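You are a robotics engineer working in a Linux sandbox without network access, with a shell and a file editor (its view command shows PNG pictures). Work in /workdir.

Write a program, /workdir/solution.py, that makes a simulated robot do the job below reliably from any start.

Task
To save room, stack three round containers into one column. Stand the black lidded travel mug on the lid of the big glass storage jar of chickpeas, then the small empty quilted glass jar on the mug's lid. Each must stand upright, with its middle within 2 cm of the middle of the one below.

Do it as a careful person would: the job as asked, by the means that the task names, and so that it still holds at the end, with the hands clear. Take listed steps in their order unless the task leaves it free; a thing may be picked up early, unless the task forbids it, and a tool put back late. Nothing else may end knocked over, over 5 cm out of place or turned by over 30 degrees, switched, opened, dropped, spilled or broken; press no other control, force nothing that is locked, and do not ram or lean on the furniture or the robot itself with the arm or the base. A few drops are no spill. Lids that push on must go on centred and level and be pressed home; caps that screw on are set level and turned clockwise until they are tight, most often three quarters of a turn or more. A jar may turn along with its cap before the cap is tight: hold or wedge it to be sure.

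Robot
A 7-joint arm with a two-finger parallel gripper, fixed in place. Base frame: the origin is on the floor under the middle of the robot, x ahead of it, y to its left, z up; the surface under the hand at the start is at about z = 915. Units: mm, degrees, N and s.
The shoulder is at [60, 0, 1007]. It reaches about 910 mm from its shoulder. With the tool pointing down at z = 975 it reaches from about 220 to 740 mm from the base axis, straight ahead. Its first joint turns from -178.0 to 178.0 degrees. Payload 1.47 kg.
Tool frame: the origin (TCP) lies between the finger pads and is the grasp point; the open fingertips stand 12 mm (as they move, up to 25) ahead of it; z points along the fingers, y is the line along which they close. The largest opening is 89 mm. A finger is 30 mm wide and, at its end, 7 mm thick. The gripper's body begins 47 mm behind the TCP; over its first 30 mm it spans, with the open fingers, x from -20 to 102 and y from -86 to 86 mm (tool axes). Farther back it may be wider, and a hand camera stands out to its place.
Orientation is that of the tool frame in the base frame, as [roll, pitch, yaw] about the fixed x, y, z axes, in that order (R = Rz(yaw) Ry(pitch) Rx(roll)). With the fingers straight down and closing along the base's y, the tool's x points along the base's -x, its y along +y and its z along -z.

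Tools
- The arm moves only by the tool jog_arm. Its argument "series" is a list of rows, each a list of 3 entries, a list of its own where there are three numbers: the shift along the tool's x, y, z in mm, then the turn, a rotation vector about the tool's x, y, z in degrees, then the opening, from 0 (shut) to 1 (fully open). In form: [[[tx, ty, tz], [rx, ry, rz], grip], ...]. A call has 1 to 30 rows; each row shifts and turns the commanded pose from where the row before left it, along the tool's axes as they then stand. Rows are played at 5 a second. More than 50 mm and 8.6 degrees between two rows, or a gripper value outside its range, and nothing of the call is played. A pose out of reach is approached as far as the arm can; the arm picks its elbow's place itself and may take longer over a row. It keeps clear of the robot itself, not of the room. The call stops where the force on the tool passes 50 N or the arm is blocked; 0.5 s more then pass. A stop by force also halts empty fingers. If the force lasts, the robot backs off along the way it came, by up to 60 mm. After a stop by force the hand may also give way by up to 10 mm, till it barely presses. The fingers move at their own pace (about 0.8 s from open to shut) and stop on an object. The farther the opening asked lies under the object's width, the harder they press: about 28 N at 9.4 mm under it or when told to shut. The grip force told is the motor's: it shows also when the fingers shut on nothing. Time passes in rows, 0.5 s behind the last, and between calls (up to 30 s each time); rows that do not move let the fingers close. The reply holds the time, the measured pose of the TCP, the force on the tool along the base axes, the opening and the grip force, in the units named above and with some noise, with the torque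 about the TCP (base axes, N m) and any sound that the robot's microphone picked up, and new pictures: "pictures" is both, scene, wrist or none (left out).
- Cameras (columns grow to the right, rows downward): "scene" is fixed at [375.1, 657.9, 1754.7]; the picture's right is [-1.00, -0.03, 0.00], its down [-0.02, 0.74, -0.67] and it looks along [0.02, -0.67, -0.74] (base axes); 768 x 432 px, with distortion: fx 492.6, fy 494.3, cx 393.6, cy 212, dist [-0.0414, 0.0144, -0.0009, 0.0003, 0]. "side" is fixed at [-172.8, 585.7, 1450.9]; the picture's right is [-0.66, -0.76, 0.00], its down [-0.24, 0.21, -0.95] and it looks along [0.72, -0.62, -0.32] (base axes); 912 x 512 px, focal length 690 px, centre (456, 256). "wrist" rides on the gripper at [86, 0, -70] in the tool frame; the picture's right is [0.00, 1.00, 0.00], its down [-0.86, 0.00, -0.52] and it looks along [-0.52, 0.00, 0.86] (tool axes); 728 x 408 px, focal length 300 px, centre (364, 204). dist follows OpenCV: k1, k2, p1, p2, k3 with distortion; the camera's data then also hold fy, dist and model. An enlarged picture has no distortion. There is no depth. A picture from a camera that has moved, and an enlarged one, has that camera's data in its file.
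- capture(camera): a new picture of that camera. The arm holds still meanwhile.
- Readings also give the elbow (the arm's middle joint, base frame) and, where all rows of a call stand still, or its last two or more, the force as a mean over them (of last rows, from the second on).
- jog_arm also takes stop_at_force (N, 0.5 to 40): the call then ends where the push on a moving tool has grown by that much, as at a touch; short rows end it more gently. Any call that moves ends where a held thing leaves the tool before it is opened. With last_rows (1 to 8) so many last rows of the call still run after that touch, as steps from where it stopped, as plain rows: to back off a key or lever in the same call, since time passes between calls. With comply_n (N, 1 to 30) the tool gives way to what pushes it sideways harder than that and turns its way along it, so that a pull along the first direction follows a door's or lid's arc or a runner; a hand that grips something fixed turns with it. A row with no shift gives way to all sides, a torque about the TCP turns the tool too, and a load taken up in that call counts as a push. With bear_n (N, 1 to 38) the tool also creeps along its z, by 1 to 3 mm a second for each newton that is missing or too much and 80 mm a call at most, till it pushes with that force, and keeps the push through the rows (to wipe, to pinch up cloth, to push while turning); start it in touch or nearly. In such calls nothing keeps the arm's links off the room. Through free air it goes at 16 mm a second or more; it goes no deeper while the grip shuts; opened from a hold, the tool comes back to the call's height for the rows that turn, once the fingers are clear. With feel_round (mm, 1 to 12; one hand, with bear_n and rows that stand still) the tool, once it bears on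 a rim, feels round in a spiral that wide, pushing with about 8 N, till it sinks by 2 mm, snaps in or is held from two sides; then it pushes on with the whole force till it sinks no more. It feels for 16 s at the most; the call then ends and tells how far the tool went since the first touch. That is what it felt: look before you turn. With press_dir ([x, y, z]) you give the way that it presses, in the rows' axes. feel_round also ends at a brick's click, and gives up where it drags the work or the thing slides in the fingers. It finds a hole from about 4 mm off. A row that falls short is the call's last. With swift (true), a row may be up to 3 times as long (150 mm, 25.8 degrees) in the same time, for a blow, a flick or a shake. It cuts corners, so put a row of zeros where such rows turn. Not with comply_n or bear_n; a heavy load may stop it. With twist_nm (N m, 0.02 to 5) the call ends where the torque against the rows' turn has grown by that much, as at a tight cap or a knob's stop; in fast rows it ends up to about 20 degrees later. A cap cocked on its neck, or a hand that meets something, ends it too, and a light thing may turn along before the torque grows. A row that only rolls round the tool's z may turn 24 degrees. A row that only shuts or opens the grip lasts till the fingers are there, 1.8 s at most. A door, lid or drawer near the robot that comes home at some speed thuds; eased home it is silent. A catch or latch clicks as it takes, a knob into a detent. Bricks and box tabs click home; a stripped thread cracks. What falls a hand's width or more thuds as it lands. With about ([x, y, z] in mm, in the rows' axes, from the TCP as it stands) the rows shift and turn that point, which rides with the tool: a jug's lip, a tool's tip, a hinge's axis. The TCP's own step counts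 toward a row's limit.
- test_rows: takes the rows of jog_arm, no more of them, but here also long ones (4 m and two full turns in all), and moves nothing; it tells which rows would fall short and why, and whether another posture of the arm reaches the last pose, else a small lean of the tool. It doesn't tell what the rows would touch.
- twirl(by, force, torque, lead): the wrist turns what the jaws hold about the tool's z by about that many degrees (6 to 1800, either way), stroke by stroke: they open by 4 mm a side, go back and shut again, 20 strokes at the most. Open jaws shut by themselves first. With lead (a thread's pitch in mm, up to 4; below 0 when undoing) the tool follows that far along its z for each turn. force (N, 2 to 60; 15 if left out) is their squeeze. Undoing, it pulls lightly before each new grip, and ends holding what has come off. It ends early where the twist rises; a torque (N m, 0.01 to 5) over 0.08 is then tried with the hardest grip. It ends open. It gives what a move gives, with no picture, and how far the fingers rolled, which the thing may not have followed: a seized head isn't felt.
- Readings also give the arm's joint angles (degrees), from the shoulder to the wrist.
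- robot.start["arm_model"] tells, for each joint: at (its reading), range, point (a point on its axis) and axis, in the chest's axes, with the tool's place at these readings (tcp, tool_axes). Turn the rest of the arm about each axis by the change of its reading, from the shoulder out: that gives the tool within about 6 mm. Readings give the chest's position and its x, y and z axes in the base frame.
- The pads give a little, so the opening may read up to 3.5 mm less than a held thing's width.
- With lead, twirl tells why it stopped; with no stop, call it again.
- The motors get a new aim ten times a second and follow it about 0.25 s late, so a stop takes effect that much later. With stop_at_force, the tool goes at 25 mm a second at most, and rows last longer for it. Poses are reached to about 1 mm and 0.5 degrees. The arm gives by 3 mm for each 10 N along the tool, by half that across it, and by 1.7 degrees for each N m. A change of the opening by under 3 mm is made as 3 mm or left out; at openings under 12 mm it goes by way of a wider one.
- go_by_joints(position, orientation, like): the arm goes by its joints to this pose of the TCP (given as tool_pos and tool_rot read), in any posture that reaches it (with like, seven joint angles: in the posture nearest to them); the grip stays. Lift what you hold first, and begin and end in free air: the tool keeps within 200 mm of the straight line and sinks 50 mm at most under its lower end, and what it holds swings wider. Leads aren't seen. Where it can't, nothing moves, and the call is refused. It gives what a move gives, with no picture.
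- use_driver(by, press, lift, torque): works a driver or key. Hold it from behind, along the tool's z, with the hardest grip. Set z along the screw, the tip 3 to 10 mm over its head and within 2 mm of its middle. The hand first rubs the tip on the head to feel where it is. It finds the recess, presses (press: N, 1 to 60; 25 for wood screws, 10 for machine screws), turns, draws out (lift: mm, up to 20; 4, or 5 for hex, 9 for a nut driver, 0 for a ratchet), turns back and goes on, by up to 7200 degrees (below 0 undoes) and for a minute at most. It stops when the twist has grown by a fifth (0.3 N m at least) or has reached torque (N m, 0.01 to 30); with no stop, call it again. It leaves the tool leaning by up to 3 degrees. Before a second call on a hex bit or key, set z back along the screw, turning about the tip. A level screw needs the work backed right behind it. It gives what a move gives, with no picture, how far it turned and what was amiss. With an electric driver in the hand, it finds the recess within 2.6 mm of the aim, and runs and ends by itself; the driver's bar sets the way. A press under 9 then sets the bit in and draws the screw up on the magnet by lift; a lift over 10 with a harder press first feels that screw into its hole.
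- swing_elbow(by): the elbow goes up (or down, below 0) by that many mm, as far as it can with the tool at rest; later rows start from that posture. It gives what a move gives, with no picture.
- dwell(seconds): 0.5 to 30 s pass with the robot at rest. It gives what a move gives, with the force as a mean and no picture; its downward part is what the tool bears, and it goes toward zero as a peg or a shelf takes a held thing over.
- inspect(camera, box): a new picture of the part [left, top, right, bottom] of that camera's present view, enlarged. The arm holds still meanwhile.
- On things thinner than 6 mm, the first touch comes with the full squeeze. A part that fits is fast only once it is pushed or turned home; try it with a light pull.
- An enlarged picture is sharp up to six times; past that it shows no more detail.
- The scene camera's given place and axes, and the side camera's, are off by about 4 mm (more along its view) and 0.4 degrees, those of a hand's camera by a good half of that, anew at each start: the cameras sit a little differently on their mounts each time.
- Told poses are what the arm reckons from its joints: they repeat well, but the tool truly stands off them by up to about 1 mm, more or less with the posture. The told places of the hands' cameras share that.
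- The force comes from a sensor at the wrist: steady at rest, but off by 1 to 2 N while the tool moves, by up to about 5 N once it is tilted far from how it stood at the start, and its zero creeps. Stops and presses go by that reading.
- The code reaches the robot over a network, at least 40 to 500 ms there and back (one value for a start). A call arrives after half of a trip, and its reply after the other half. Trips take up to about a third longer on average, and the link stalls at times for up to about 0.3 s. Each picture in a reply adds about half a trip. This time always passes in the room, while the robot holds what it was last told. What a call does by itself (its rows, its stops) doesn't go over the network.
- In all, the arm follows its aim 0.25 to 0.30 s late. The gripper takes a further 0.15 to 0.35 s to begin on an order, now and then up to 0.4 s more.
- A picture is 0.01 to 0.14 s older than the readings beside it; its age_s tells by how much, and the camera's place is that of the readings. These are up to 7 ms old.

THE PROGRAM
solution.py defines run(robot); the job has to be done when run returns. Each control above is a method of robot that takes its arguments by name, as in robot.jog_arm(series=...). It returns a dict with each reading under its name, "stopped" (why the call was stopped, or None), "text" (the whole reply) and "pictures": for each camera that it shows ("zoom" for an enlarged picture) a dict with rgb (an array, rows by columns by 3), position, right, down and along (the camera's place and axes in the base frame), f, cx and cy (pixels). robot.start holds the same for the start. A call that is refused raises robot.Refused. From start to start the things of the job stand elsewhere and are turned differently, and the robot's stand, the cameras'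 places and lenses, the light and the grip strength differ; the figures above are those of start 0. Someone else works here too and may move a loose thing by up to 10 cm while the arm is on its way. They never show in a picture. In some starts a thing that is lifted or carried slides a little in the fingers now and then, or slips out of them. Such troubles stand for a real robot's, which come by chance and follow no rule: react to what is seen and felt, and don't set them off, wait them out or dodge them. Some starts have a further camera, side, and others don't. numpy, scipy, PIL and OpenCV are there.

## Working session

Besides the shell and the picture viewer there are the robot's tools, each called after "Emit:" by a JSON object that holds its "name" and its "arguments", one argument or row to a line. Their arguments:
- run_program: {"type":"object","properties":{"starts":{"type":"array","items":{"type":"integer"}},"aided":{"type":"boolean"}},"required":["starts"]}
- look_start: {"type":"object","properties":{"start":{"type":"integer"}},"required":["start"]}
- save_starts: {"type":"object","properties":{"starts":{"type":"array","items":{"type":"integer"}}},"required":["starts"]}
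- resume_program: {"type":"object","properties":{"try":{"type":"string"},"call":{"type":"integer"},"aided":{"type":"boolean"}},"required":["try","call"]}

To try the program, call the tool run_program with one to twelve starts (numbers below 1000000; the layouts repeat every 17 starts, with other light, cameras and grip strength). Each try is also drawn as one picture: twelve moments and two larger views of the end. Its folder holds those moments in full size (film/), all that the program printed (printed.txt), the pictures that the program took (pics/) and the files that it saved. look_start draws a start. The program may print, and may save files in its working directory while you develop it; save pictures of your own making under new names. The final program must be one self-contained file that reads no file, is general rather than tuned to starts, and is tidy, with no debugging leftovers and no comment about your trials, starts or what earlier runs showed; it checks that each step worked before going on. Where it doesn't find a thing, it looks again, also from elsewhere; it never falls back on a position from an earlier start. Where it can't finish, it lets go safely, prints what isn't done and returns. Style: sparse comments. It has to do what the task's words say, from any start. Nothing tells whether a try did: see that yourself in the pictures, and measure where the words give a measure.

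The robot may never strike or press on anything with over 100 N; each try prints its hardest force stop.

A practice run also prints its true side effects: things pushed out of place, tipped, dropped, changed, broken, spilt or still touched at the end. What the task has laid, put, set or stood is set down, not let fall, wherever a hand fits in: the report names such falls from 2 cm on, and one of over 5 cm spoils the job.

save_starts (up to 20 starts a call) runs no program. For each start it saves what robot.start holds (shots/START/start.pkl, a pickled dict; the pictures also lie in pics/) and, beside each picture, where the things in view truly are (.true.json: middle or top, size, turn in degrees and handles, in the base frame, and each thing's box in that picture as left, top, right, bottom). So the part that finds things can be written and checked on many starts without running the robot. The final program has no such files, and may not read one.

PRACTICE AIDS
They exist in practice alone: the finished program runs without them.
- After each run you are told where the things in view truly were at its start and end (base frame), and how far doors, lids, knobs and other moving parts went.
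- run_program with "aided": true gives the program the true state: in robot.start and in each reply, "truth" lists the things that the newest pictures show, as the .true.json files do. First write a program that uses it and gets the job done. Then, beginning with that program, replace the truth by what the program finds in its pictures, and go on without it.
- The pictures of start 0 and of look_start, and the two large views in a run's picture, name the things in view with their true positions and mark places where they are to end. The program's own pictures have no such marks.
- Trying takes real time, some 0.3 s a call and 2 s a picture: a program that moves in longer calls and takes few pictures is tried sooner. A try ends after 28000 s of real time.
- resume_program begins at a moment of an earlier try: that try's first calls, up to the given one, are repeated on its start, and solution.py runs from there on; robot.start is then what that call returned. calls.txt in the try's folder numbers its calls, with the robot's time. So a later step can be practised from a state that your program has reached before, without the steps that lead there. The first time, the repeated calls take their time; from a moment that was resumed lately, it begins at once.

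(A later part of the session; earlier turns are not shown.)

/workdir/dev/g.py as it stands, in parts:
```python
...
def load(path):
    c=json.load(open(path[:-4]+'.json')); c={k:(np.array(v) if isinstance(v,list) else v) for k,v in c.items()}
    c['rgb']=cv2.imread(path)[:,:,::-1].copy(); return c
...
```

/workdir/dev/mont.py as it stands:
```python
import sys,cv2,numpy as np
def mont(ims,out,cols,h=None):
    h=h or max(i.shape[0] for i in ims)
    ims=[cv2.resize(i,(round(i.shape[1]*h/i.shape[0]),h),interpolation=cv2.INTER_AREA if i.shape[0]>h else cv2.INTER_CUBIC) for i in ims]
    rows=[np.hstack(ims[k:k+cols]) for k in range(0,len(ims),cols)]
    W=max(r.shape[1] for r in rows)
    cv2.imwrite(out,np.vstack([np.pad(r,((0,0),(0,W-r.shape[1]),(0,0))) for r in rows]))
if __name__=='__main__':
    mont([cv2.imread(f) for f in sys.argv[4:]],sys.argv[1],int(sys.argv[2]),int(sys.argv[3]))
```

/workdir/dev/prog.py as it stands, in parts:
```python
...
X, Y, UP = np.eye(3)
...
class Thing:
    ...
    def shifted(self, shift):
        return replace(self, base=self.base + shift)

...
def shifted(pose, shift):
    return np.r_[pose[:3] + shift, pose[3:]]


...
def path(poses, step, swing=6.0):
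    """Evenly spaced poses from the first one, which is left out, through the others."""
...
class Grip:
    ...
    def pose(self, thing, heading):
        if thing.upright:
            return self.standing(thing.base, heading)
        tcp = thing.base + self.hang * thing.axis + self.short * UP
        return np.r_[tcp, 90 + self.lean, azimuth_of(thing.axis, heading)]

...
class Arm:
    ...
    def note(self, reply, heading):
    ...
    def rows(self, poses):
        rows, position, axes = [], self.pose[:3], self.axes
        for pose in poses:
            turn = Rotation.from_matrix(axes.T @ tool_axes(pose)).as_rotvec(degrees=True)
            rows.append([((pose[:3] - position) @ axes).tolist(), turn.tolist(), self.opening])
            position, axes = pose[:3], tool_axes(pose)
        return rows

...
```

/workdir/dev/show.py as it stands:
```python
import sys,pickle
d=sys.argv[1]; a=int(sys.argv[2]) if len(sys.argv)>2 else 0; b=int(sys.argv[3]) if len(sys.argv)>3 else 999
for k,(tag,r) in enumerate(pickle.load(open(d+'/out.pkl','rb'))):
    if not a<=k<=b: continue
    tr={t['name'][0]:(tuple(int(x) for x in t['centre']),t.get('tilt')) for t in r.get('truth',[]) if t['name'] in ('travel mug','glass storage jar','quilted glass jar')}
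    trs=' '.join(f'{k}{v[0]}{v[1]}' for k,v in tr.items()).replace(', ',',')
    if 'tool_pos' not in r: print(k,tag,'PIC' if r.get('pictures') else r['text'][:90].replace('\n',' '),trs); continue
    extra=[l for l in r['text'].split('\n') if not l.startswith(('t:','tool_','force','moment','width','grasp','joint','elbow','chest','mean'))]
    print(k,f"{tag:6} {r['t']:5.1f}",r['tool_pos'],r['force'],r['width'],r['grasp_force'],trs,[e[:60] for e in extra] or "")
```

Emit:
{"name": "run_program", "arguments": {
  "starts": [47,39,42,49,50,48,44,46,36,40,35,37],
  "aided": true
}}

```text
start 47: the program ran to its end; ended at 359 s after 184 calls; force stops 0; side effects: travel mug tipped; travel mug/cap was pushed out of place; travel mug/cap came off; travel mug/cap was dropped, not set down; picture: runs/008_start47/film.png
truly, at the start (base frame, mm): travel mug middle [424.0, 248.0, 991.0], turned 24.0 degrees; glass storage jar middle [651.0, -41.0, 997.0], turned 12.0 degrees; quilted glass jar middle [413.0, -51.0, 964.0], turned 151.0 degrees; lid middle [651.0, -41.0, 1082.0], turned 12.0 degrees; lid middle [424.0, 248.0, 1075.0], turned 24.0 degrees
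truly, at the end (base frame, mm): travel mug middle [463.0, 99.0, 954.0], turned -83.0 degrees; glass storage jar middle [651.0, -41.0, 997.0], turned 12.0 degrees; quilted glass jar middle [413.0, -51.0, 964.0], turned 151.0 degrees; lid middle [651.0, -41.0, 1082.0], turned 12.0 degrees
truly, parts that move: spray bottle trigger turns from 0 (shut) to 20 (open) degrees: -0 at the start, -0 to -0 on the way, -0 at the end
The travel mug: it found no footing.
The travel mug: it slipped out of the fingers.
The travel mug: it is no longer where it was seen.
The travel mug: it is no longer where it was seen.
The travel mug: it is no longer where it was seen.
The travel mug: it is no longer where it was seen.
The travel mug: it is no longer where it was seen.
The travel mug: it is no longer where it was seen.
Not done: the travel mug is not on the storage jar (every attempt failed).
Not done: the quilted jar is not on the travel mug (every attempt failed).

start 39: the program ran to its end; ended at 110 s after 57 calls; force stops 0; side effects: none; picture: runs/008_start39/film.png
truly, at the start (base frame, mm): travel mug middle [365.0, 62.0, 991.0], turned 145.0 degrees; glass storage jar middle [514.0, -97.0, 997.0], turned 84.0 degrees; quilted glass jar middle [390.0, -331.0, 964.0], turned 50.0 degrees; lid middle [514.0, -97.0, 1082.0], turned 84.0 degrees; lid middle [365.0, 62.0, 1075.0], turned 145.0 degrees
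truly, at the end (base frame, mm): travel mug middle [513.0, -93.0, 1171.0], turned 162.0 degrees; glass storage jar middle [514.0, -97.0, 997.0], turned 84.0 degrees; quilted glass jar middle [514.0, -96.0, 1319.0], turned 83.0 degrees; lid middle [513.0, -93.0, 1255.0], turned 162.0 degrees; lid middle [514.0, -97.0, 1082.0], turned 84.0 degrees
truly, parts that move: kettle switch turns from 0 (shut) to 14 (open) degrees: 0 at the start, 0 to 0 on the way, 0 at the end
The travel mug stands 3 mm off the middle of the storage jar.
The quilted jar stands 2 mm off the middle of the travel mug.
The column stands.

start 42: the program ran to its end; ended at 105 s after 55 calls; force stops 0; side effects: none; picture: runs/008_start42/film.png
truly, at the start (base frame, mm): travel mug middle [474.0, 105.0, 991.0], turned 2.0 degrees; glass storage jar middle [481.0, -10.0, 997.0], turned -6.0 degrees; quilted glass jar middle [590.0, -217.0, 964.0], turned 167.0 degrees; lid middle [481.0, -10.0, 1082.0], turned -6.0 degrees
truly, at the end (base frame, mm): travel mug middle [483.0, -8.0, 1171.0], turned 7.0 degrees; glass storage jar middle [481.0, -10.0, 997.0], turned -6.0 degrees; quilted glass jar middle [482.0, -10.0, 1319.0], turned -177.0 degrees; lid middle [483.0, -8.0, 1255.0], turned 7.0 degrees; lid middle [481.0, -10.0, 1082.0], turned -6.0 degrees
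truly, parts that move: kettle switch turns from 0 (shut) to 14 (open) degrees: 0 at the start, 0 to 0 on the way, 0 at the end; kettle lid turns from 0 (shut) to 82 (open) degrees: -0 at the start, -0 to -0 on the way, -0 at the end
The travel mug stands 2 mm off the middle of the storage jar.
The quilted jar stands 1 mm off the middle of the travel mug.
The column stands.

start 49: the program ran to its end; ended at 221 s after 136 calls; force stops 0; side effects: none; picture: runs/008_start49/film.png
truly, at the start (base frame, mm): travel mug middle [499.0, 372.0, 991.0], turned -7.0 degrees; glass storage jar middle [435.0, 37.0, 997.0], turned -160.0 degrees; quilted glass jar middle [413.0, -117.0, 964.0], turned -26.0 degrees; lid middle [435.0, 37.0, 1082.0], turned -160.0 degrees; lid middle [499.0, 372.0, 1075.0], turned -7.0 degrees
truly, at the end (base frame, mm): travel mug middle [435.0, 38.0, 1171.0], turned -41.0 degrees; glass storage jar middle [435.0, 37.0, 997.0], turned -160.0 degrees; quilted glass jar middle [424.0, -67.0, 964.0], turned -25.0 degrees; lid middle [435.0, 38.0, 1255.0], turned -41.0 degrees; lid middle [435.0, 37.0, 1082.0], turned -160.0 degrees
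The travel mug stands 1 mm off the middle of the storage jar.
The quilted jar: it is no longer where it was seen.
The quilted jar: it is no longer where it was seen.
The quilted jar: it is no longer where it was seen.
The quilted jar: it is no longer where it was seen.
The quilted jar: it is no longer where it was seen.
The quilted jar: it is no longer where it was seen.
The quilted jar: it is no longer where it was seen.
The quilted jar: it is no longer where it was seen.
Not done: the quilted jar is not on the travel mug (every attempt failed).

start 50: the program ran to its end; ended at 96 s after 54 calls; force stops 0; side effects: none; picture: runs/008_start50/film.png
truly, at the start (base frame, mm): travel mug middle [500.0, 307.0, 991.0], turned 109.0 degrees; glass storage jar middle [431.0, -40.0, 997.0], turned -159.0 degrees; quilted glass jar middle [431.0, -316.0, 964.0], turned 63.0 degrees; lid middle [431.0, -40.0, 1082.0], turned -159.0 degrees; lid middle [500.0, 307.0, 1075.0], turned 109.0 degrees
truly, at the end (base frame, mm): travel mug middle [430.0, -37.0, 1171.0], turned 73.0 degrees; glass storage jar middle [431.0, -40.0, 997.0], turned -159.0 degrees; quilted glass jar middle [429.0, -38.0, 1319.0], turned 97.0 degrees; lid middle [430.0, -38.0, 1255.0], turned 73.0 degrees; lid middle [431.0, -40.0, 1082.0], turned -159.0 degrees
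truly, parts that move: top drawer slides from 0 (shut) to 575 (open) mm: 0 at the start, 0 to 0 on the way, 0 at the end; second drawer slides from 0 (shut) to 575 (open) mm: 0 at the start, 0 to 0 on the way, 0 at the end; kettle switch turns from 0 (shut) to 14 (open) degrees: 0 at the start, 0 to 0 on the way, 0 at the end
The travel mug stands 2 mm off the middle of the storage jar.
The quilted jar stands 0 mm off the middle of the travel mug.
The column stands.

start 48: the program ran to its end; ended at 104 s after 176 calls; force stops 0; side effects: none; picture: runs/008_start48/film.png
truly, at the start (base frame, mm): travel mug middle [517.0, 187.0, 991.0], turned 44.0 degrees; glass storage jar middle [669.0, 2.0, 997.0], turned 152.0 degrees; quilted glass jar middle [548.0, -189.0, 964.0], turned 132.0 degrees; lid middle [517.0, 187.0, 1075.0], turned 44.0 degrees
truly, at the end (base frame, mm): travel mug middle [666.0, 7.0, 1171.0], turned 62.0 degrees; glass storage jar middle [669.0, 2.0, 997.0], turned 152.0 degrees; quilted glass jar middle [548.0, -189.0, 964.0], turned 132.0 degrees; lid middle [666.0, 7.0, 1255.0], turned 62.0 degrees; lid middle [669.0, 2.0, 1082.0], turned 152.0 degrees
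truly, parts that move: spray bottle trigger turns from 0 (shut) to 20 (open) degrees: -0 at the start, -0 to -0 on the way, -0 at the end
The travel mug stands 3 mm off the middle of the storage jar.
The quilted jar: no free way leads to it.
The quilted jar: no free way leads to it.
The quilted jar: no free way leads to it.
The quilted jar: no free way leads to it.
The quilted jar: no free way leads to it.
The quilted jar: no free way leads to it.
The quilted jar: no free way leads to it.
The quilted jar: no free way leads to it.
Not done: the quilted jar is not on the travel mug (every attempt failed).

start 44: the program ran to its end; ended at 107 s after 54 calls; force stops 0; side effects: none; picture: runs/008_start44/film.png
truly, at the start (base frame, mm): travel mug middle [472.0, 342.0, 991.0], turned 127.0 degrees; glass storage jar middle [542.0, 113.0, 997.0], turned 179.0 degrees; quilted glass jar middle [554.0, -4.0, 964.0], turned -80.0 degrees; lid middle [542.0, 113.0, 1082.0], turned 179.0 degrees
truly, at the end (base frame, mm): travel mug middle [541.0, 114.0, 1171.0], turned 121.0 degrees; glass storage jar middle [542.0, 113.0, 997.0], turned 179.0 degrees; quilted glass jar middle [543.0, 114.0, 1319.0], turned -122.0 degrees; lid middle [541.0, 114.0, 1255.0], turned 121.0 degrees; lid middle [542.0, 113.0, 1082.0], turned 179.0 degrees
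truly, parts that move: wall cupboard light button slides from 0 (shut) to 2 (open) mm: -0 at the start, -0 to -0 on the way, -0 at the end
The travel mug stands 1 mm off the middle of the storage jar.
The quilted jar stands 1 mm off the middle of the travel mug.
The column stands.

start 46: the program ran to its end; ended at 99 s after 56 calls; force stops 0; side effects: none; picture: runs/008_start46/film.png
truly, at the start (base frame, mm): travel mug middle [408.0, 273.0, 991.0], turned -103.0 degrees; glass storage jar middle [430.0, 129.0, 997.0], turned -65.0 degrees; quilted glass jar middle [443.0, -132.0, 964.0], turned 151.0 degrees; lid middle [430.0, 129.0, 1082.0], turned -65.0 degrees; lid middle [408.0, 273.0, 1075.0], turned -103.0 degrees
truly, at the end (base frame, mm): travel mug middle [427.0, 130.0, 1171.0], turned -107.0 degrees; glass storage jar middle [430.0, 129.0, 997.0], turned -65.0 degrees; quilted glass jar middle [430.0, 129.0, 1319.0], turned -170.0 degrees; lid middle [427.0, 130.0, 1255.0], turned -107.0 degrees; lid middle [430.0, 129.0, 1082.0], turned -65.0 degrees
truly, parts that move: top drawer slides from 0 (shut) to 575 (open) mm: 0 at the start, 0 to 0 on the way, 0 at the end
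The travel mug stands 2 mm off the middle of the storage jar.
The quilted jar stands 1 mm off the middle of the travel mug.
The column stands.

start 36: the program ran to its end; ended at 123 s after 54 calls; force stops 0; side effects: none; picture: runs/008_start36/film.png
truly, at the start (base frame, mm): travel mug middle [516.0, 251.0, 991.0], turned 31.0 degrees; glass storage jar middle [510.0, -57.0, 997.0], turned -81.0 degrees; quilted glass jar middle [611.0, -388.0, 964.0], turned -70.0 degrees; lid middle [510.0, -57.0, 1082.0], turned -81.0 degrees; lid middle [516.0, 251.0, 1075.0], turned 31.0 degrees
truly, at the end (base frame, mm): travel mug middle [511.0, -55.0, 1171.0], turned 12.0 degrees; glass storage jar middle [510.0, -57.0, 997.0], turned -81.0 degrees; quilted glass jar middle [512.0, -57.0, 1319.0], turned -33.0 degrees; lid middle [511.0, -55.0, 1255.0], turned 12.0 degrees; lid middle [510.0, -57.0, 1082.0], turned -81.0 degrees
truly, parts that move: kettle switch turns from 0 (shut) to 14 (open) degrees: 0 at the start, 0 to 0 on the way, 0 at the end; kettle lid turns from 0 (shut) to 82 (open) degrees: -0 at the start, -0 to -0 on the way, -0 at the end
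The travel mug stands 1 mm off the middle of the storage jar.
The quilted jar stands 1 mm off the middle of the travel mug.
The column stands.

start 40: the program ran to its end; ended at 97 s after 54 calls; force stops 0; side effects: none; picture: runs/008_start40/film.png
truly, at the start (base frame, mm): travel mug middle [399.0, 237.0, 991.0], turned 5.0 degrees; glass storage jar middle [462.0, 13.0, 997.0], turned -161.0 degrees; quilted glass jar middle [415.0, -412.0, 964.0], turned -103.0 degrees; lid middle [399.0, 237.0, 1075.0], turned 5.0 degrees; lid middle [462.0, 13.0, 1082.0], turned -161.0 degrees
truly, at the end (base frame, mm): travel mug middle [462.0, 15.0, 1171.0], turned -8.0 degrees; glass storage jar middle [462.0, 13.0, 997.0], turned -161.0 degrees; quilted glass jar middle [462.0, 14.0, 1319.0], turned -52.0 degrees; lid middle [462.0, 15.0, 1255.0], turned -8.0 degrees; lid middle [462.0, 13.0, 1082.0], turned -161.0 degrees
The travel mug stands 1 mm off the middle of the storage jar.
The quilted jar stands 1 mm off the middle of the travel mug.
The column stands.

start 35: the program ran to its end; ended at 108 s after 172 calls; force stops 0; side effects: none; picture: runs/008_start35/film.png
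truly, at the start (base frame, mm): travel mug middle [458.0, 302.0, 991.0], turned -15.0 degrees; glass storage jar middle [593.0, -13.0, 997.0], turned 20.0 degrees; quilted glass jar middle [518.0, -335.0, 964.0], turned 13.0 degrees; lid middle [458.0, 302.0, 1075.0], turned -15.0 degrees; lid middle [593.0, -13.0, 1082.0], turned 20.0 degrees
truly, at the end (base frame, mm): travel mug middle [594.0, -11.0, 1171.0], turned -12.0 degrees; glass storage jar middle [593.0, -13.0, 997.0], turned 20.0 degrees; quilted glass jar middle [518.0, -335.0, 964.0], turned 13.0 degrees; lid middle [594.0, -11.0, 1255.0], turned -12.0 degrees; lid middle [593.0, -13.0, 1082.0], turned 20.0 degrees
truly, parts that move: top drawer slides from 0 (shut) to 575 (open) mm: 0 at the start, 0 to 0 on the way, 0 at the end
The travel mug stands 1 mm off the middle of the storage jar.
The quilted jar: no free way leads to it.
The quilted jar: no free way leads to it.
The quilted jar: no free way leads to it.
The quilted jar: no free way leads to it.
The quilted jar: no free way leads to it.
The quilted jar: no free way leads to it.
The quilted jar: no free way leads to it.
The quilted jar: no free way leads to it.
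Not done: the quilted jar is not on the travel mug (every attempt failed).

start 37: the program ran to its end; ended at 98 s after 54 calls; force stops 0; side effects: none; picture: runs/008_start37/film.png
truly, at the start (base frame, mm): travel mug middle [559.0, 124.0, 991.0], turned -19.0 degrees; glass storage jar middle [528.0, -43.0, 997.0], turned -8.0 degrees; quilted glass jar middle [472.0, -397.0, 964.0], turned -117.0 degrees; lid middle [528.0, -43.0, 1082.0], turned -8.0 degrees; lid middle [559.0, 124.0, 1075.0], turned -19.0 degrees
truly, at the end (base frame, mm): travel mug middle [526.0, -41.0, 1171.0], turned -28.0 degrees; glass storage jar middle [528.0, -43.0, 997.0], turned -8.0 degrees; quilted glass jar middle [525.0, -41.0, 1319.0], turned -78.0 degrees; lid middle [526.0, -41.0, 1255.0], turned -28.0 degrees; lid middle [528.0, -43.0, 1082.0], turned -8.0 degrees
truly, parts that move: kettle switch turns from 0 (shut) to 14 (open) degrees: 0 at the start, 0 to 0 on the way, 0 at the end
The travel mug stands 2 mm off the middle of the storage jar.
The quilted jar stands 0 mm off the middle of the travel mug.
The column stands.
```

```bash
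cd /workdir; python3 dev/show.py runs/008_start47 8 46 | cut -c1-200; python3 dev/show.py runs/008_start35 26 50 | cut -c1-200; python3 - <<'E'
import pickle
a=pickle.load(open('/workdir/runs/008_start35/out.pkl','rb'))
for k in (26,27,28,29,30,31,32,33,34,35): print(k,a[k][1].get('joint angles'),a[k][1].get('elbow'),a[k][1]['text'][:600] if 'reach' in a[k][0] else '')
E
```

```text
8 pick/choose_plan/reaches every row is in reach t(424,248,991)0 g(651,-41,997)0 q(413,-51,964)0
9 pick    13.0 [350.3, -0.1, 1329.5] [0.0, 0.0, 0.0] 88.8 0.0 t(424,248,991)0 g(651,-41,997)0 q(413,-51,964)0 
10 pick    16.4 [324.7, 267.4, 1329.4] [0.2, 0.2, -0.2] 88.8 0.0 t(424,248,991)0 g(651,-41,997)0 q(413,-51,964)0 
11 pick    18.8 [325.3, 266.5, 1059.4] [0.2, 0.2, 0.0] 88.8 0.1 t(424,248,991)0 g(651,-41,997)0 q(413,-51,964)0 
12 pick/track PIC t(424,248,991)0 g(651,-41,997)0 q(413,-51,964)0
13 pick    20.0 [364.2, 259.9, 1053.1] [0.0, 0.2, 0.1] 88.8 0.0 t(424,248,991)0 g(651,-41,997)0 q(413,-51,964)0 
14 pick/track PIC t(424,248,991)0 g(651,-41,997)0 q(413,-51,964)0
15 pick    23.2 [422.6, 248.4, 1042.4] [0.0, 0.1, -0.2] 88.8 0.1 t(424,248,991)0 g(651,-41,997)0 q(413,-51,964)0 
16 pick/track PIC t(424,248,991)0 g(651,-41,997)0 q(413,-51,964)0
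17 pick/fingers  25.0 [421.9, 247.8, 1042.4] [0.2, 0.9, -0.2] 79.2 27.4 t(424,247,992)0 g(651,-41,997)0 q(413,-51,964)0 
18 pick    31.0 [420.3, 249.1, 1172.2] [0.2, 0.2, -0.6] 80.5 27.6 t(420,243,991)0 g(651,-41,997)0 q(413,-51,964)0 ['heard: pop']
19 pick/withdraw  33.0 [324.1, 266.6, 1329.1] [0.2, 0.4, -0.6] 80.5 27.1 t(420,243,991)0 g(651,-41,997)0 q(413,-51,964)0 
20 place/sight  35.5 [559.4, 235.6, 1267.7] [0.2, 0.0, -0.7] 80.5 26.3 t(420,243,991)0 g(651,-41,997)0 q(413,-51,964)0 
21 place/sight/track PIC t(420,243,991)0 g(651,-41,997)0 q(413,-51,964)0
22 place   38.2 [648.1, -40.3, 1268.3] [0.1, 0.6, -0.3] 80.5 26.4 t(420,243,991)0 g(651,-41,997)0 q(413,-51,964)0 
23 place/set_down  40.1 [648.0, -41.4, 1246.3] [0.1, 0.2, -0.5] 80.0 26.7 t(420,243,991)0 g(651,-41,997)0 q(413,-51,964)0 
24 place/set_down  46.7 [646.3, -41.0, 1222.3] [0.1, 0.3, -0.3] 80.0 26.2 t(420,243,991)0 g(651,-41,997)0 q(413,-51,964)0 
25 place/set_down  49.4 [647.6, -41.8, 1214.8] [0.2, 0.2, -0.6] 80.0 27.1 t(420,243,991)0 g(651,-41,997)0 q(413,-51,964)0 
26 place/withdraw  50.6 [648.9, -40.9, 1267.0] [0.2, -0.1, -0.5] 80.0 26.8 t(420,243,991)0 g(651,-41,997)0 q(413,-51,964)0 
27 place/sight  53.3 [557.6, 237.3, 1266.9] [0.2, 0.4, -0.4] 80.0 26.6 t(420,243,991)0 g(651,-41,997)0 q(413,-51,964)0 
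28 place/sight/track PIC t(420,243,991)0 g(651,-41,997)0 q(413,-51,964)0
29 place   56.2 [647.9, -41.4, 1267.9] [-0.1, 0.3, 0.3] 80.0 26.6 t(420,243,991)0 g(651,-41,997)0 q(413,-51,964)0 
30 place/set_down  58.0 [647.9, -40.5, 1246.4] [-0.1, 0.3, -0.3] 80.0 26.6 t(420,243,991)0 g(651,-41,997)0 q(413,-51,964)0 
31 place/set_down  64.7 [646.8, -40.6, 1222.4] [-0.1, 0.1, -0.4] 80.0 26.8 t(420,243,991)0 g(651,-41,997)0 q(413,-51,964)0 
32 place/set_down  67.3 [648.2, -40.6, 1215.0] [0.3, 0.1, -0.3] 80.0 26.5 t(420,243,991)0 g(651,-41,997)0 q(413,-51,964)0 
33 place/withdraw  68.4 [648.7, -40.5, 1268.2] [0.4, 0.4, -0.4] 80.0 27.1 t(420,243,991)0 g(651,-41,997)0 q(413,-51,964)0 
34 place/sight  71.1 [558.6, 237.0, 1267.4] [0.2, -0.1, -0.2] 80.0 26.1 t(420,243,991)0 g(651,-41,997)0 q(413,-51,964)0 
35 place/sight/track PIC t(420,243,991)0 g(651,-41,997)0 q(413,-51,964)0
36 place   74.0 [648.1, -41.7, 1266.5] [-0.1, 0.2, -0.1] 80.0 26.6 t(420,243,991)0 g(651,-41,997)0 q(413,-51,964)0 
37 place/set_down  75.7 [648.7, -41.6, 1246.3] [-0.3, 0.1, -0.4] 80.0 26.4 t(420,243,991)0 g(651,-41,997)0 q(413,-51,964)0 
38 place/set_down  82.3 [647.1, -41.2, 1222.7] [0.1, 0.1, -0.3] 80.0 26.6 t(420,243,991)0 g(651,-41,997)0 q(413,-51,964)0 
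39 place/set_down  85.2 [647.2, -41.6, 1214.9] [0.2, 0.1, -0.4] 80.0 26.3 t(420,243,991)0 g(651,-41,997)0 q(413,-51,964)0 
40 place/withdraw  87.0 [648.2, -39.4, 1269.5] [0.2, 0.3, -0.1] 80.0 26.4 t(420,243,991)0 g(651,-41,997)0 q(413,-51,964)0 
41 free_hand  90.8 [325.0, 266.4, 1328.8] [-0.1, -0.2, -0.4] 80.0 26.9 t(420,243,991)0 g(651,-41,997)0 q(413,-51,964)0 
42 free_hand  93.6 [420.2, 248.7, 1172.3] [0.2, -0.1, -0.5] 80.0 25.9 t(420,243,991)0 g(651,-41,997)0 q(413,-51,964)0 
43 free_hand/set_down  98.7 [420.9, 246.9, 1089.2] [0.3, -0.3, -0.5] 80.0 26.6 t(420,245,992)1 g(651,-41,997)0 q(413,-51,964)0 ['stopped in row 23: the force on the tool changed by as much ']
44 free_hand/set_down 100.3 [420.0, 247.6, 1088.9] [0.1, -0.5, 0.7] 80.0 26.1 t(419,245,992)2 g(651,-41,997)0 q(413,-51,964)0 ['stopped in row 5: the force on the tool changed by as much a']
45 free_hand/set_down 101.7 [419.8, 247.4, 1088.8] [0.0, -0.6, 1.4] 80.0 26.6 t(419,245,992)1 g(651,-41,997)0 q(413,-51,964)0 ['stopped in row 4: the force on the tool changed by as much a']
46 free_hand/release/fingers 103.3 [420.4, 248.3, 1088.7] [0.1, -0.4, -0.1] 88.8 0.0 t(420,244,992)0 g(651,-41,997)0 q(413,-51,964)0 
26 place/release  56.7 [515.1, -8.2, 1234.5] [1.7, 1.2, 0.5] 88.8 0.2 t(594,-11,1171)0 g(593,-13,997)0 q(518,-335,964)0 
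27 place/track PIC t(594,-11,1171)0 g(593,-13,997)0 q(518,-335,964)0
28 place   59.2 [448.9, -8.4, 1330.2] [1.5, 1.9, 1.1] 88.8 0.0 t(594,-11,1171)0 g(593,-13,997)0 q(518,-335,964)0 
29 find PIC t(594,-11,1171)0 g(593,-13,997)0 q(518,-335,964)0
30 find PIC t(594,-11,1171)0 g(593,-13,997)0 q(518,-335,964)0
31 pick/choose_plan/reaches would fall short: row 1, 2, 3 (row 1: joint 6 at its end (1 is at the shoulder); short by  t(594,-11,1171)0 g(593,-13,997)0 q(518,-335,964)0
32 pick/choose_plan/reaches would fall short: row 1, 2, 3 (row 1: the arm is stretched; short by 84.0 mm and 5.0 degre t(594,-11,1171)0 g(593,-13,997)0 q(518,-335,964)0
33 pick/choose_plan/reaches would fall short: row 1, 2, 3 (row 1: joint 6 at its end (1 is at the shoulder); short by  t(594,-11,1171)0 g(593,-13,997)0 q(518,-335,964)0
34 pick/choose_plan/reaches would fall short: row 1, 2, 3 (row 1: the arm is stretched; short by 74.0 mm and 2.0 degre t(594,-11,1171)0 g(593,-13,997)0 q(518,-335,964)0
35 pick/choose_plan/reaches would fall short: row 1, 2, 3 (row 1: joint 6 at its end (1 is at the shoulder); short by  t(594,-11,1171)0 g(593,-13,997)0 q(518,-335,964)0
36 pick/choose_plan/reaches would fall short: row 1, 2, 3 (row 1: the arm is stretched; short by 60.0 mm and 0.0 degre t(594,-11,1171)0 g(593,-13,997)0 q(518,-335,964)0
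37 pick/choose_plan/reaches would fall short: row 1, 2, 3 (row 1: joint 6 at its end (1 is at the shoulder); short by  t(594,-11,1171)0 g(593,-13,997)0 q(518,-335,964)0
38 pick/choose_plan/reaches would fall short: row 1, 2, 3 (row 1: joint 6 at its end (1 is at the shoulder); short by  t(594,-11,1171)0 g(593,-13,997)0 q(518,-335,964)0
39 pick/choose_plan/reaches would fall short: row 1, 2, 3 (row 1: the arm is stretched; short by 84.0 mm and 5.0 degre t(594,-11,1171)0 g(593,-13,997)0 q(518,-335,964)0
40 pick/choose_plan/reaches would fall short: row 1, 2, 3 (row 1: joint 6 at its end (1 is at the shoulder); short by  t(594,-11,1171)0 g(593,-13,997)0 q(518,-335,964)0
41 pick/choose_plan/reaches would fall short: row 1, 2, 3 (row 1: joint 6 at its end (1 is at the shoulder); short by  t(594,-11,1171)0 g(593,-13,997)0 q(518,-335,964)0
42 pick/choose_plan/reaches would fall short: row 1, 2, 3 (row 1: the arm is stretched; short by 74.0 mm and 2.0 degre t(594,-11,1171)0 g(593,-13,997)0 q(518,-335,964)0
43 pick/choose_plan/reaches would fall short: row 1, 2, 3 (row 1: joint 6 at its end (1 is at the shoulder); short by  t(594,-11,1171)0 g(593,-13,997)0 q(518,-335,964)0
44 pick/choose_plan/reaches would fall short: row 1, 2, 3 (row 1: the arm is stretched; short by 60.0 mm and 0.0 degre t(594,-11,1171)0 g(593,-13,997)0 q(518,-335,964)0
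45 pick/choose_plan/reaches would fall short: row 1, 2, 3 (row 1: joint 6 at its end (1 is at the shoulder); short by  t(594,-11,1171)0 g(593,-13,997)0 q(518,-335,964)0
46 pick/choose_plan/reaches would fall short: row 1, 2, 3 (row 1: joint 6 at its end (1 is at the shoulder); short by  t(594,-11,1171)0 g(593,-13,997)0 q(518,-335,964)0
47 find PIC t(594,-11,1171)0 g(593,-13,997)0 q(518,-335,964)0
48 find PIC t(594,-11,1171)0 g(593,-13,997)0 q(518,-335,964)0
49 pick/choose_plan/reaches would fall short: row 1, 2, 3 (row 1: joint 6 at its end (1 is at the shoulder); short by  t(594,-11,1171)0 g(593,-13,997)0 q(518,-335,964)0
50 pick/choose_plan/reaches would fall short: row 1, 2, 3 (row 1: the arm is stretched; short by 83.0 mm and 5.0 degre t(594,-11,1171)0 g(593,-13,997)0 q(518,-335,964)0
26 [5.9, -36.9, -16.2, 134.6, -115.0, -4.6, 104.3] [-73.9, -28.1, 1272.1] 
27 None None 
28 [-65.1, -24.0, 29.4, 81.3, -140.9, -70.1, 152.2] [50.9, 81.0, 1293.1] 
29 None None 
30 None None 
31 None None would fall short: row 1, 2, 3 (row 1: joint 6 at its end (1 is at the shoulder); short by 89.0 mm and 9.0 degrees; another posture of the arm reaches the last pose)
32 None None would fall short: row 1, 2, 3 (row 1: the arm is stretched; short by 84.0 mm and 5.0 degrees; another posture of the arm reaches the last pose)
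33 None None would fall short: row 1, 2, 3 (row 1: joint 6 at its end (1 is at the shoulder); short by 96.0 mm and 12.0 degrees; another posture of the arm reaches the last pose)
34 None None would fall short: row 1, 2, 3 (row 1: the arm is stretched; short by 74.0 mm and 2.0 degrees; another posture of the arm reaches the last pose)
35 None None would fall short: row 1, 2, 3 (row 1: joint 6 at its end (1 is at the shoulder); short by 102.0 mm and 17.0 degrees; no clear posture reaches the last pose from here; it does with the tool turned by [0.0, -15.0, 0.0] degrees about the base axes)
```

```bash
cd /workdir; python3 dev/show.py runs/008_start49 28 62 | cut -c1-170
```

```text
28 place   61.6 [291.4, 22.8, 1329.3] [-0.5, 0.1, 0.2] 88.4 0.0 t(435,38,1171)0 g(435,37,997)0 q(413,-117,964)0 
29 find PIC t(435,38,1171)0 g(435,37,997)0 q(413,-117,964)0
30 find PIC t(435,38,1171)0 g(435,37,997)0 q(413,-117,964)0
31 pick/choose_plan/reaches every row is in reach t(435,38,1171)0 g(435,37,997)0 q(413,-117,964)0
32 pick/choose_plan/reaches every row is in reach t(435,38,1171)0 g(435,37,997)0 q(413,-117,964)0
33 pick    64.9 [291.3, 22.4, 1330.7] [-0.7, -0.1, 0.3] 88.4 0.0 t(435,38,1171)0 g(435,37,997)0 q(413,-117,964)0 
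34 pick    67.2 [358.6, -145.2, 1391.1] [-0.5, 0.1, 0.3] 88.4 0.0 t(435,38,1171)0 g(435,37,997)0 q(413,-117,964)0 
35 pick    70.5 [358.4, -145.9, 1066.2] [-0.8, -0.1, 0.6] 88.4 0.2 t(435,38,1171)0 g(435,37,997)0 q(424,-67,964)0 
36 pick/track PIC t(435,38,1171)0 g(435,37,997)0 q(424,-67,964)0
37 free_hand  72.1 [358.4, -146.0, 1066.5] [-0.7, -0.1, 0.7] 88.4 0.0 t(435,38,1171)0 g(435,37,997)0 q(424,-67,964)0 
38 free_hand  76.3 [355.9, -147.0, 1390.0] [-0.3, -0.2, 0.2] 88.4 0.1 t(435,38,1171)0 g(435,37,997)0 q(424,-67,964)0 
39 find PIC t(435,38,1171)0 g(435,37,997)0 q(424,-67,964)0
40 find PIC t(435,38,1171)0 g(435,37,997)0 q(424,-67,964)0
41 pick/choose_plan/reaches every row is in reach t(435,38,1171)0 g(435,37,997)0 q(424,-67,964)0
42 pick/choose_plan/reaches every row is in reach t(435,38,1171)0 g(435,37,997)0 q(424,-67,964)0
43 pick    79.9 [356.0, -146.7, 1389.8] [-0.6, -0.2, 0.3] 88.4 0.1 t(435,38,1171)0 g(435,37,997)0 q(424,-67,964)0 
44 pick    81.4 [377.1, -108.0, 1389.3] [-0.6, -0.4, 0.4] 88.4 0.0 t(435,38,1171)0 g(435,37,997)0 q(424,-67,964)0 
45 pick    84.4 [375.5, -106.0, 1065.8] [-0.9, 0.1, 0.9] 88.4 0.1 t(435,38,1171)0 g(435,37,997)0 q(424,-67,964)0 
46 pick/track PIC t(435,38,1171)0 g(435,37,997)0 q(424,-67,964)0
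47 pick    86.3 [393.6, -91.6, 1036.1] [-0.5, -0.2, 0.5] 88.4 0.1 t(435,38,1171)0 g(435,37,997)0 q(424,-67,964)0 
48 pick/track PIC t(435,38,1171)0 g(435,37,997)0 q(424,-67,964)0
49 pick    90.1 [422.8, -65.6, 989.1] [-0.6, -0.1, 0.5] 88.4 0.0 t(435,38,1171)0 g(435,37,997)0 q(424,-67,964)0 
50 pick/track PIC t(435,38,1171)0 g(435,37,997)0 q(424,-67,964)0
51 free_hand  92.6 [376.7, -106.9, 1067.4] [-0.6, 0.1, 0.3] 88.4 0.0 t(435,38,1171)0 g(435,37,997)0 q(424,-67,964)0 
52 free_hand  96.8 [375.5, -108.8, 1389.9] [-0.3, -0.2, 0.6] 88.4 0.0 t(435,38,1171)0 g(435,37,997)0 q(424,-67,964)0 
53 find PIC t(435,38,1171)0 g(435,37,997)0 q(424,-67,964)0
54 find PIC t(435,38,1171)0 g(435,37,997)0 q(424,-67,964)0
55 pick/choose_plan/reaches every row is in reach t(435,38,1171)0 g(435,37,997)0 q(424,-67,964)0
56 pick/choose_plan/reaches every row is in reach t(435,38,1171)0 g(435,37,997)0 q(424,-67,964)0
57 pick   100.3 [375.4, -109.0, 1390.0] [-0.6, 0.0, 0.6] 88.4 0.1 t(435,38,1171)0 g(435,37,997)0 q(424,-67,964)0 
58 pick   101.3 [377.0, -107.6, 1390.1] [-0.6, -0.3, 0.7] 88.4 0.1 t(435,38,1171)0 g(435,37,997)0 q(424,-67,964)0 
59 pick   104.5 [376.7, -104.6, 1065.6] [-0.5, 0.1, 0.6] 88.4 0.1 t(435,38,1171)0 g(435,37,997)0 q(424,-67,964)0 
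60 pick/track PIC t(435,38,1171)0 g(435,37,997)0 q(424,-67,964)0
61 pick   106.2 [393.7, -91.2, 1036.1] [-0.5, -0.1, 0.6] 88.4 0.0 t(435,38,1171)0 g(435,37,997)0 q(424,-67,964)0 
62 pick/track PIC t(435,38,1171)0 g(435,37,997)0 q(424,-67,964)0
```

```bash
cd /workdir; cat runs/008_start47/calls.txt | sed -n 14,22p | cut -c1-200; ls runs/008_start47 runs/008_start47/film; python3 - <<'E'
import pickle,cv2,sys
sys.path.insert(0,'dev')
from mont import mont
import numpy as np
a=pickle.load(open('runs/008_start47/out.pkl','rb')); b=pickle.load(open('runs/008_start49/out.pkl','rb'))
ims=[a[k][1]['pictures']['wrist']['rgb'][:,:,::-1] for k in (14,16,21)]
ims=[cv2.LUT(i,(255*(np.arange(256)/255)**.6).astype('uint8')) for i in ims]
ims+=[b[k][1]['pictures']['wrist']['rgb'][:,:,::-1] for k in (46,48,50)]
mont(ims,'pics/a.jpg',3)
E
```

```text
14 20.1 s capture
15 23.2 s jog_arm
16 23.2 s capture
17 25.0 s jog_arm
18 31.0 s jog_arm
19 33.0 s jog_arm
20 35.5 s jog_arm
21 35.5 s capture
22 38.2 s jog_arm
runs/008_start47:
calls.txt
film
film.png
out.pkl
pics
printed.txt
solution.py

runs/008_start47/film:
00_0s.png
01_19s.png
02_38s.png
03_71s.png
04_99s.png
05_118s.png
06_141s.png
07_170s.png
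08_205s.png
09_258s.png
10_306s.png
11_359s.png
```

View /workdir/pics/a.jpg

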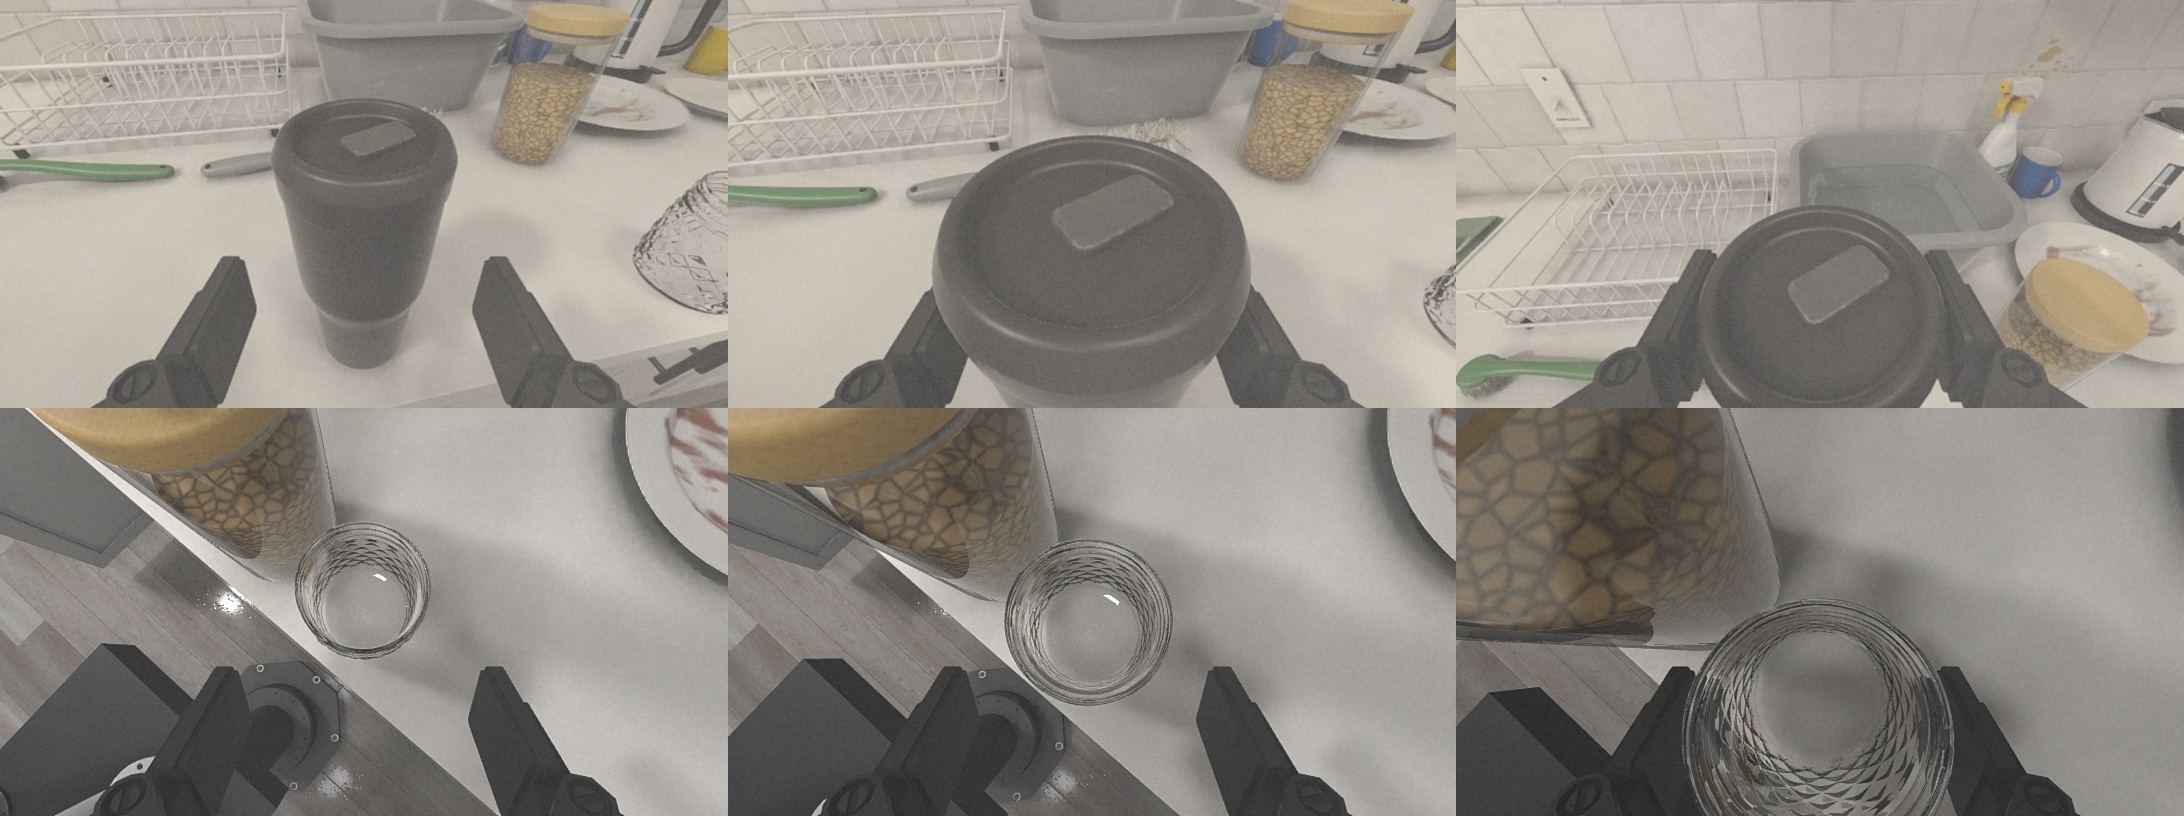

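```bash
cd /workdir; cat > solution.py <<'E'
import sys
sys.path.insert(0,'/workdir/dev')
import numpy as np, prog
from prog import *
def run(robot):
    a=Arm(robot); a.opening=0; p=a.pose.copy()
    for k in range(13):
        r=robot.jog_arm(series=a.rows(path([a.pose,shifted(p,UP*10*(k+1))],5.5)),pictures='wrist'); a.note(r,a.pose[4])
        print(r['t'],r['tool_pos'],r['force'],r['width'],r['grasp_force'],r.get('heard'),[(t['name'][0],t['centre'],t.get('tilt')) for t in r['truth'] if t['centre'][1]>150])
E
```

```text
(no output)
```

Emit:
{"name": "resume_program", "arguments": {
  "try": "runs/008_start47",
  "call": 17,
  "aided": true
}}

```text
start 47: the program ran to its end; ended at 40 s after 13 calls; force stops 0; side effects: travel mug/cap is still touched; picture: runs/009_start47/film.png
truly, at the start (base frame, mm): travel mug middle [424.0, 248.0, 991.0], turned 24.0 degrees; glass storage jar middle [651.0, -41.0, 997.0], turned 12.0 degrees; quilted glass jar middle [413.0, -51.0, 964.0], turned 151.0 degrees; lid middle [651.0, -41.0, 1082.0], turned 12.0 degrees; lid middle [424.0, 248.0, 1075.0], turned 24.0 degrees
truly, at the end (base frame, mm): travel mug middle [420.0, 248.0, 1089.0], turned 23.0 degrees; glass storage jar middle [651.0, -41.0, 997.0], turned 12.0 degrees; quilted glass jar middle [413.0, -51.0, 964.0], turned 151.0 degrees; lid middle [420.0, 248.0, 1173.0], turned 23.0 degrees; bottle brush middle [670.0, 250.0, 947.0], turned -87.0 degrees; lid middle [651.0, -41.0, 1082.0], turned 12.0 degrees
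truly, parts that move: top drawer slides from 0 (shut) to 575 (open) mm: 0 at the start, 0 to 0 on the way, 0 at the end
26.0 [422.1, 247.7, 1052.6] [0.2, 0.2, -3.0] 79.2 27.7 None [('t', [424.0, 247.0, 1002.0], 1), ('l', [424.0, 248.0, 1086.0], 1), ('b', [670.0, 250.0, 947.0], 0)]
27.1 [422.0, 247.9, 1062.3] [0.2, 0.3, -2.9] 79.2 27.8 None [('t', [424.0, 247.0, 1012.0], 0), ('l', [424.0, 247.0, 1095.0], 0), ('b', [670.0, 250.0, 947.0], 0)]
29.2 [420.8, 247.8, 1074.5] [-0.4, -0.8, 2.4] 80.0 27.4 None [('t', [419.0, 248.0, 992.0], 0), ('l', [419.0, 248.0, 1075.0], 0), ('b', [670.0, 250.0, 947.0], 0)]
30.3 [422.0, 247.6, 1080.0] [0.1, 0.1, -3.0] 80.0 27.4 None [('t', [420.0, 248.0, 997.0], 0), ('l', [421.0, 248.0, 1081.0], 0), ('b', [670.0, 250.0, 947.0], 0)]
31.6 [421.3, 248.1, 1092.9] [0.2, 0.0, -3.1] 80.0 27.4 None [('t', [420.0, 248.0, 1010.0], 0), ('l', [420.0, 248.0, 1094.0], 0), ('b', [670.0, 250.0, 947.0], 0)]
32.6 [421.4, 248.1, 1102.8] [0.0, 0.0, -3.1] 80.0 27.2 None [('t', [421.0, 249.0, 1020.0], 0), ('l', [420.0, 248.0, 1104.0], 0), ('b', [670.0, 250.0, 947.0], 0)]
33.8 [422.0, 247.6, 1111.7] [0.0, 0.1, -3.0] 80.0 27.3 None [('t', [420.0, 248.0, 1029.0], 0), ('l', [420.0, 248.0, 1113.0], 0), ('b', [670.0, 250.0, 947.0], 0)]
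34.8 [421.4, 247.5, 1122.5] [0.1, 0.1, -3.0] 80.0 27.0 None [('t', [420.0, 248.0, 1039.0], 0), ('l', [420.0, 248.0, 1123.0], 0), ('b', [670.0, 250.0, 947.0], 0)]
35.9 [422.0, 248.6, 1132.5] [0.0, 0.0, -3.0] 80.0 27.7 None [('t', [420.0, 249.0, 1049.0], 1), ('l', [421.0, 249.0, 1133.0], 1), ('b', [670.0, 250.0, 947.0], 0)]
37.0 [421.5, 247.3, 1142.3] [0.1, 0.1, -2.9] 80.0 27.8 None [('t', [420.0, 247.0, 1060.0], 0), ('l', [420.0, 248.0, 1143.0], 0), ('b', [670.0, 250.0, 947.0], 0)]
38.1 [421.3, 247.5, 1152.6] [0.2, 0.1, -2.9] 80.0 27.1 None [('t', [420.0, 248.0, 1070.0], 0), ('l', [420.0, 248.0, 1154.0], 0), ('b', [670.0, 250.0, 947.0], 0)]
39.2 [422.1, 248.2, 1162.2] [0.3, 0.2, -2.9] 80.0 27.0 None [('t', [421.0, 249.0, 1079.0], 0), ('l', [421.0, 249.0, 1163.0], 0), ('b', [670.0, 250.0, 947.0], 0)]
40.2 [421.6, 247.8, 1171.7] [0.0, 0.0, -2.8] 80.0 27.0 None [('t', [420.0, 248.0, 1089.0], 0), ('l', [420.0, 248.0, 1173.0], 0), ('b', [670.0, 250.0, 947.0], 0)]
```

```bash
cd /workdir; cat > dev/exp.py <<'E'
import sys
sys.path.insert(0,'/workdir/dev')
import numpy as np, prog
from prog import *
def jog(a,target,step,**kw):
    r=a.robot.jog_arm(series=a.rows(path([a.pose,target],step)[:30]),pictures='scene',**kw); a.note(r,a.pose[4])
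    print(r['t'],r['tool_pos'],r['force'],r['width'],r['grasp_force'],r.get('heard'),(r['stopped'] or '')[:70],[(t['name'][0],[int(c) for c in t['centre']],t.get('tilt')) for t in r['truth'] if t['name'] in('travel mug','lid','quilted glass jar') and np.hypot(t['centre'][0]-a.pose[0],t['centre'][1]-a.pose[1])<200])
    return r
E
cat > solution.py <<'E'
import sys
sys.path.insert(0,'/workdir/dev')
from exp import *
def run(robot):
    a=Arm(robot); a.opening=0; p=a.pose.copy()
    jog(a,shifted(p,UP*10),5)
    jog(a,shifted(p,UP*130),5,stop_at_force=7)
    jog(a,a.pose,5)
    jog(a,shifted(a.pose,UP*20),5)
E
```

```text
(no output)
```

Emit:
{"name": "resume_program", "arguments": {
  "try": "runs/008_start47",
  "call": 17,
  "aided": true
}}

```text
start 47: the program ran to its end; ended at 34 s after 4 calls; force stops 0; side effects: travel mug is still touched; picture: runs/010_start47/film.png
truly, at the start (base frame, mm): travel mug middle [424.0, 248.0, 991.0], turned 24.0 degrees; glass storage jar middle [651.0, -41.0, 997.0], turned 12.0 degrees; quilted glass jar middle [413.0, -51.0, 964.0], turned 151.0 degrees; lid middle [651.0, -41.0, 1082.0], turned 12.0 degrees; lid middle [424.0, 248.0, 1075.0], turned 24.0 degrees
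truly, at the end (base frame, mm): travel mug middle [423.0, 247.0, 1141.0], turned 24.0 degrees; glass storage jar middle [651.0, -41.0, 997.0], turned 12.0 degrees; quilted glass jar middle [413.0, -51.0, 964.0], turned 151.0 degrees; lid middle [424.0, 248.0, 1225.0], turned 24.0 degrees; bottle brush middle [670.0, 250.0, 947.0], turned -87.0 degrees; lid middle [651.0, -41.0, 1082.0], turned 12.0 degrees
26.0 [422.1, 247.8, 1052.6] [0.2, 0.0, -3.1] 79.2 27.7 None  [('t', [424, 247, 1002], 1), ('l', [424, 248, 1086], 1)]
31.5 [421.7, 247.9, 1172.4] [0.0, 0.1, -3.0] 79.2 27.4 None  [('t', [424, 247, 1121], 0), ('l', [424, 247, 1205], 0)]
32.4 [421.8, 247.8, 1171.9] [0.1, 0.1, -3.0] 79.2 27.6 None  [('t', [424, 247, 1121], 1), ('l', [424, 248, 1205], 1)]
33.8 [421.7, 248.0, 1192.0] [0.1, 0.0, -2.8] 79.2 27.6 None  [('t', [423, 247, 1141], 1), ('l', [424, 248, 1225], 1)]
```

```bash
cd /workdir; cat > solution.py <<'E'
import sys
sys.path.insert(0,'/workdir/dev')
from exp import *
def run(robot):
    a=Arm(robot); a.opening=0; p=a.pose.copy()
    jog(a,shifted(p,UP*130),25)
    jog(a,a.pose,5)
    jog(a,a.pose,5)
    jog(a,a.pose,5)
    jog(a,shifted(a.pose,UP*20),5)
E
```

```text
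(no output)
```

Emit:
{"name": "resume_program", "arguments": {
  "try": "runs/008_start47",
  "call": 17,
  "aided": true
}}

```text
start 47: the program ran to its end; ended at 31 s after 5 calls; force stops 0; side effects: travel mug is still touched; picture: runs/011_start47/film.png
truly, at the start (base frame, mm): travel mug middle [424.0, 248.0, 991.0], turned 24.0 degrees; glass storage jar middle [651.0, -41.0, 997.0], turned 12.0 degrees; quilted glass jar middle [413.0, -51.0, 964.0], turned 151.0 degrees; lid middle [651.0, -41.0, 1082.0], turned 12.0 degrees; lid middle [424.0, 248.0, 1075.0], turned 24.0 degrees
truly, at the end (base frame, mm): travel mug middle [424.0, 248.0, 1142.0], turned 24.0 degrees; glass storage jar middle [651.0, -41.0, 997.0], turned 12.0 degrees; quilted glass jar middle [413.0, -51.0, 964.0], turned 151.0 degrees; lid middle [424.0, 248.0, 1226.0], turned 24.0 degrees; bottle brush middle [670.0, 250.0, 947.0], turned -87.0 degrees; lid middle [651.0, -41.0, 1082.0], turned 12.0 degrees
26.8 [421.9, 248.2, 1172.2] [0.3, 0.1, -3.0] 79.2 27.7 None  [('t', [424, 248, 1121], 0), ('l', [424, 248, 1205], 0)]
27.7 [421.9, 248.4, 1172.2] [0.1, 0.1, -2.9] 79.2 27.6 None  [('t', [424, 248, 1121], 0), ('l', [424, 248, 1205], 0)]
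28.6 [422.1, 248.3, 1172.7] [0.2, 0.1, -2.8] 79.2 27.3 None  [('t', [424, 248, 1122], 0), ('l', [424, 248, 1206], 0)]
29.4 [422.0, 248.3, 1172.7] [0.1, 0.1, -3.0] 79.2 27.1 None  [('t', [424, 248, 1122], 0), ('l', [424, 248, 1205], 0)]
30.9 [422.1, 248.5, 1192.2] [0.1, 0.3, -3.1] 79.2 27.4 None  [('t', [424, 248, 1141], 0), ('l', [424, 248, 1225], 0)]
```

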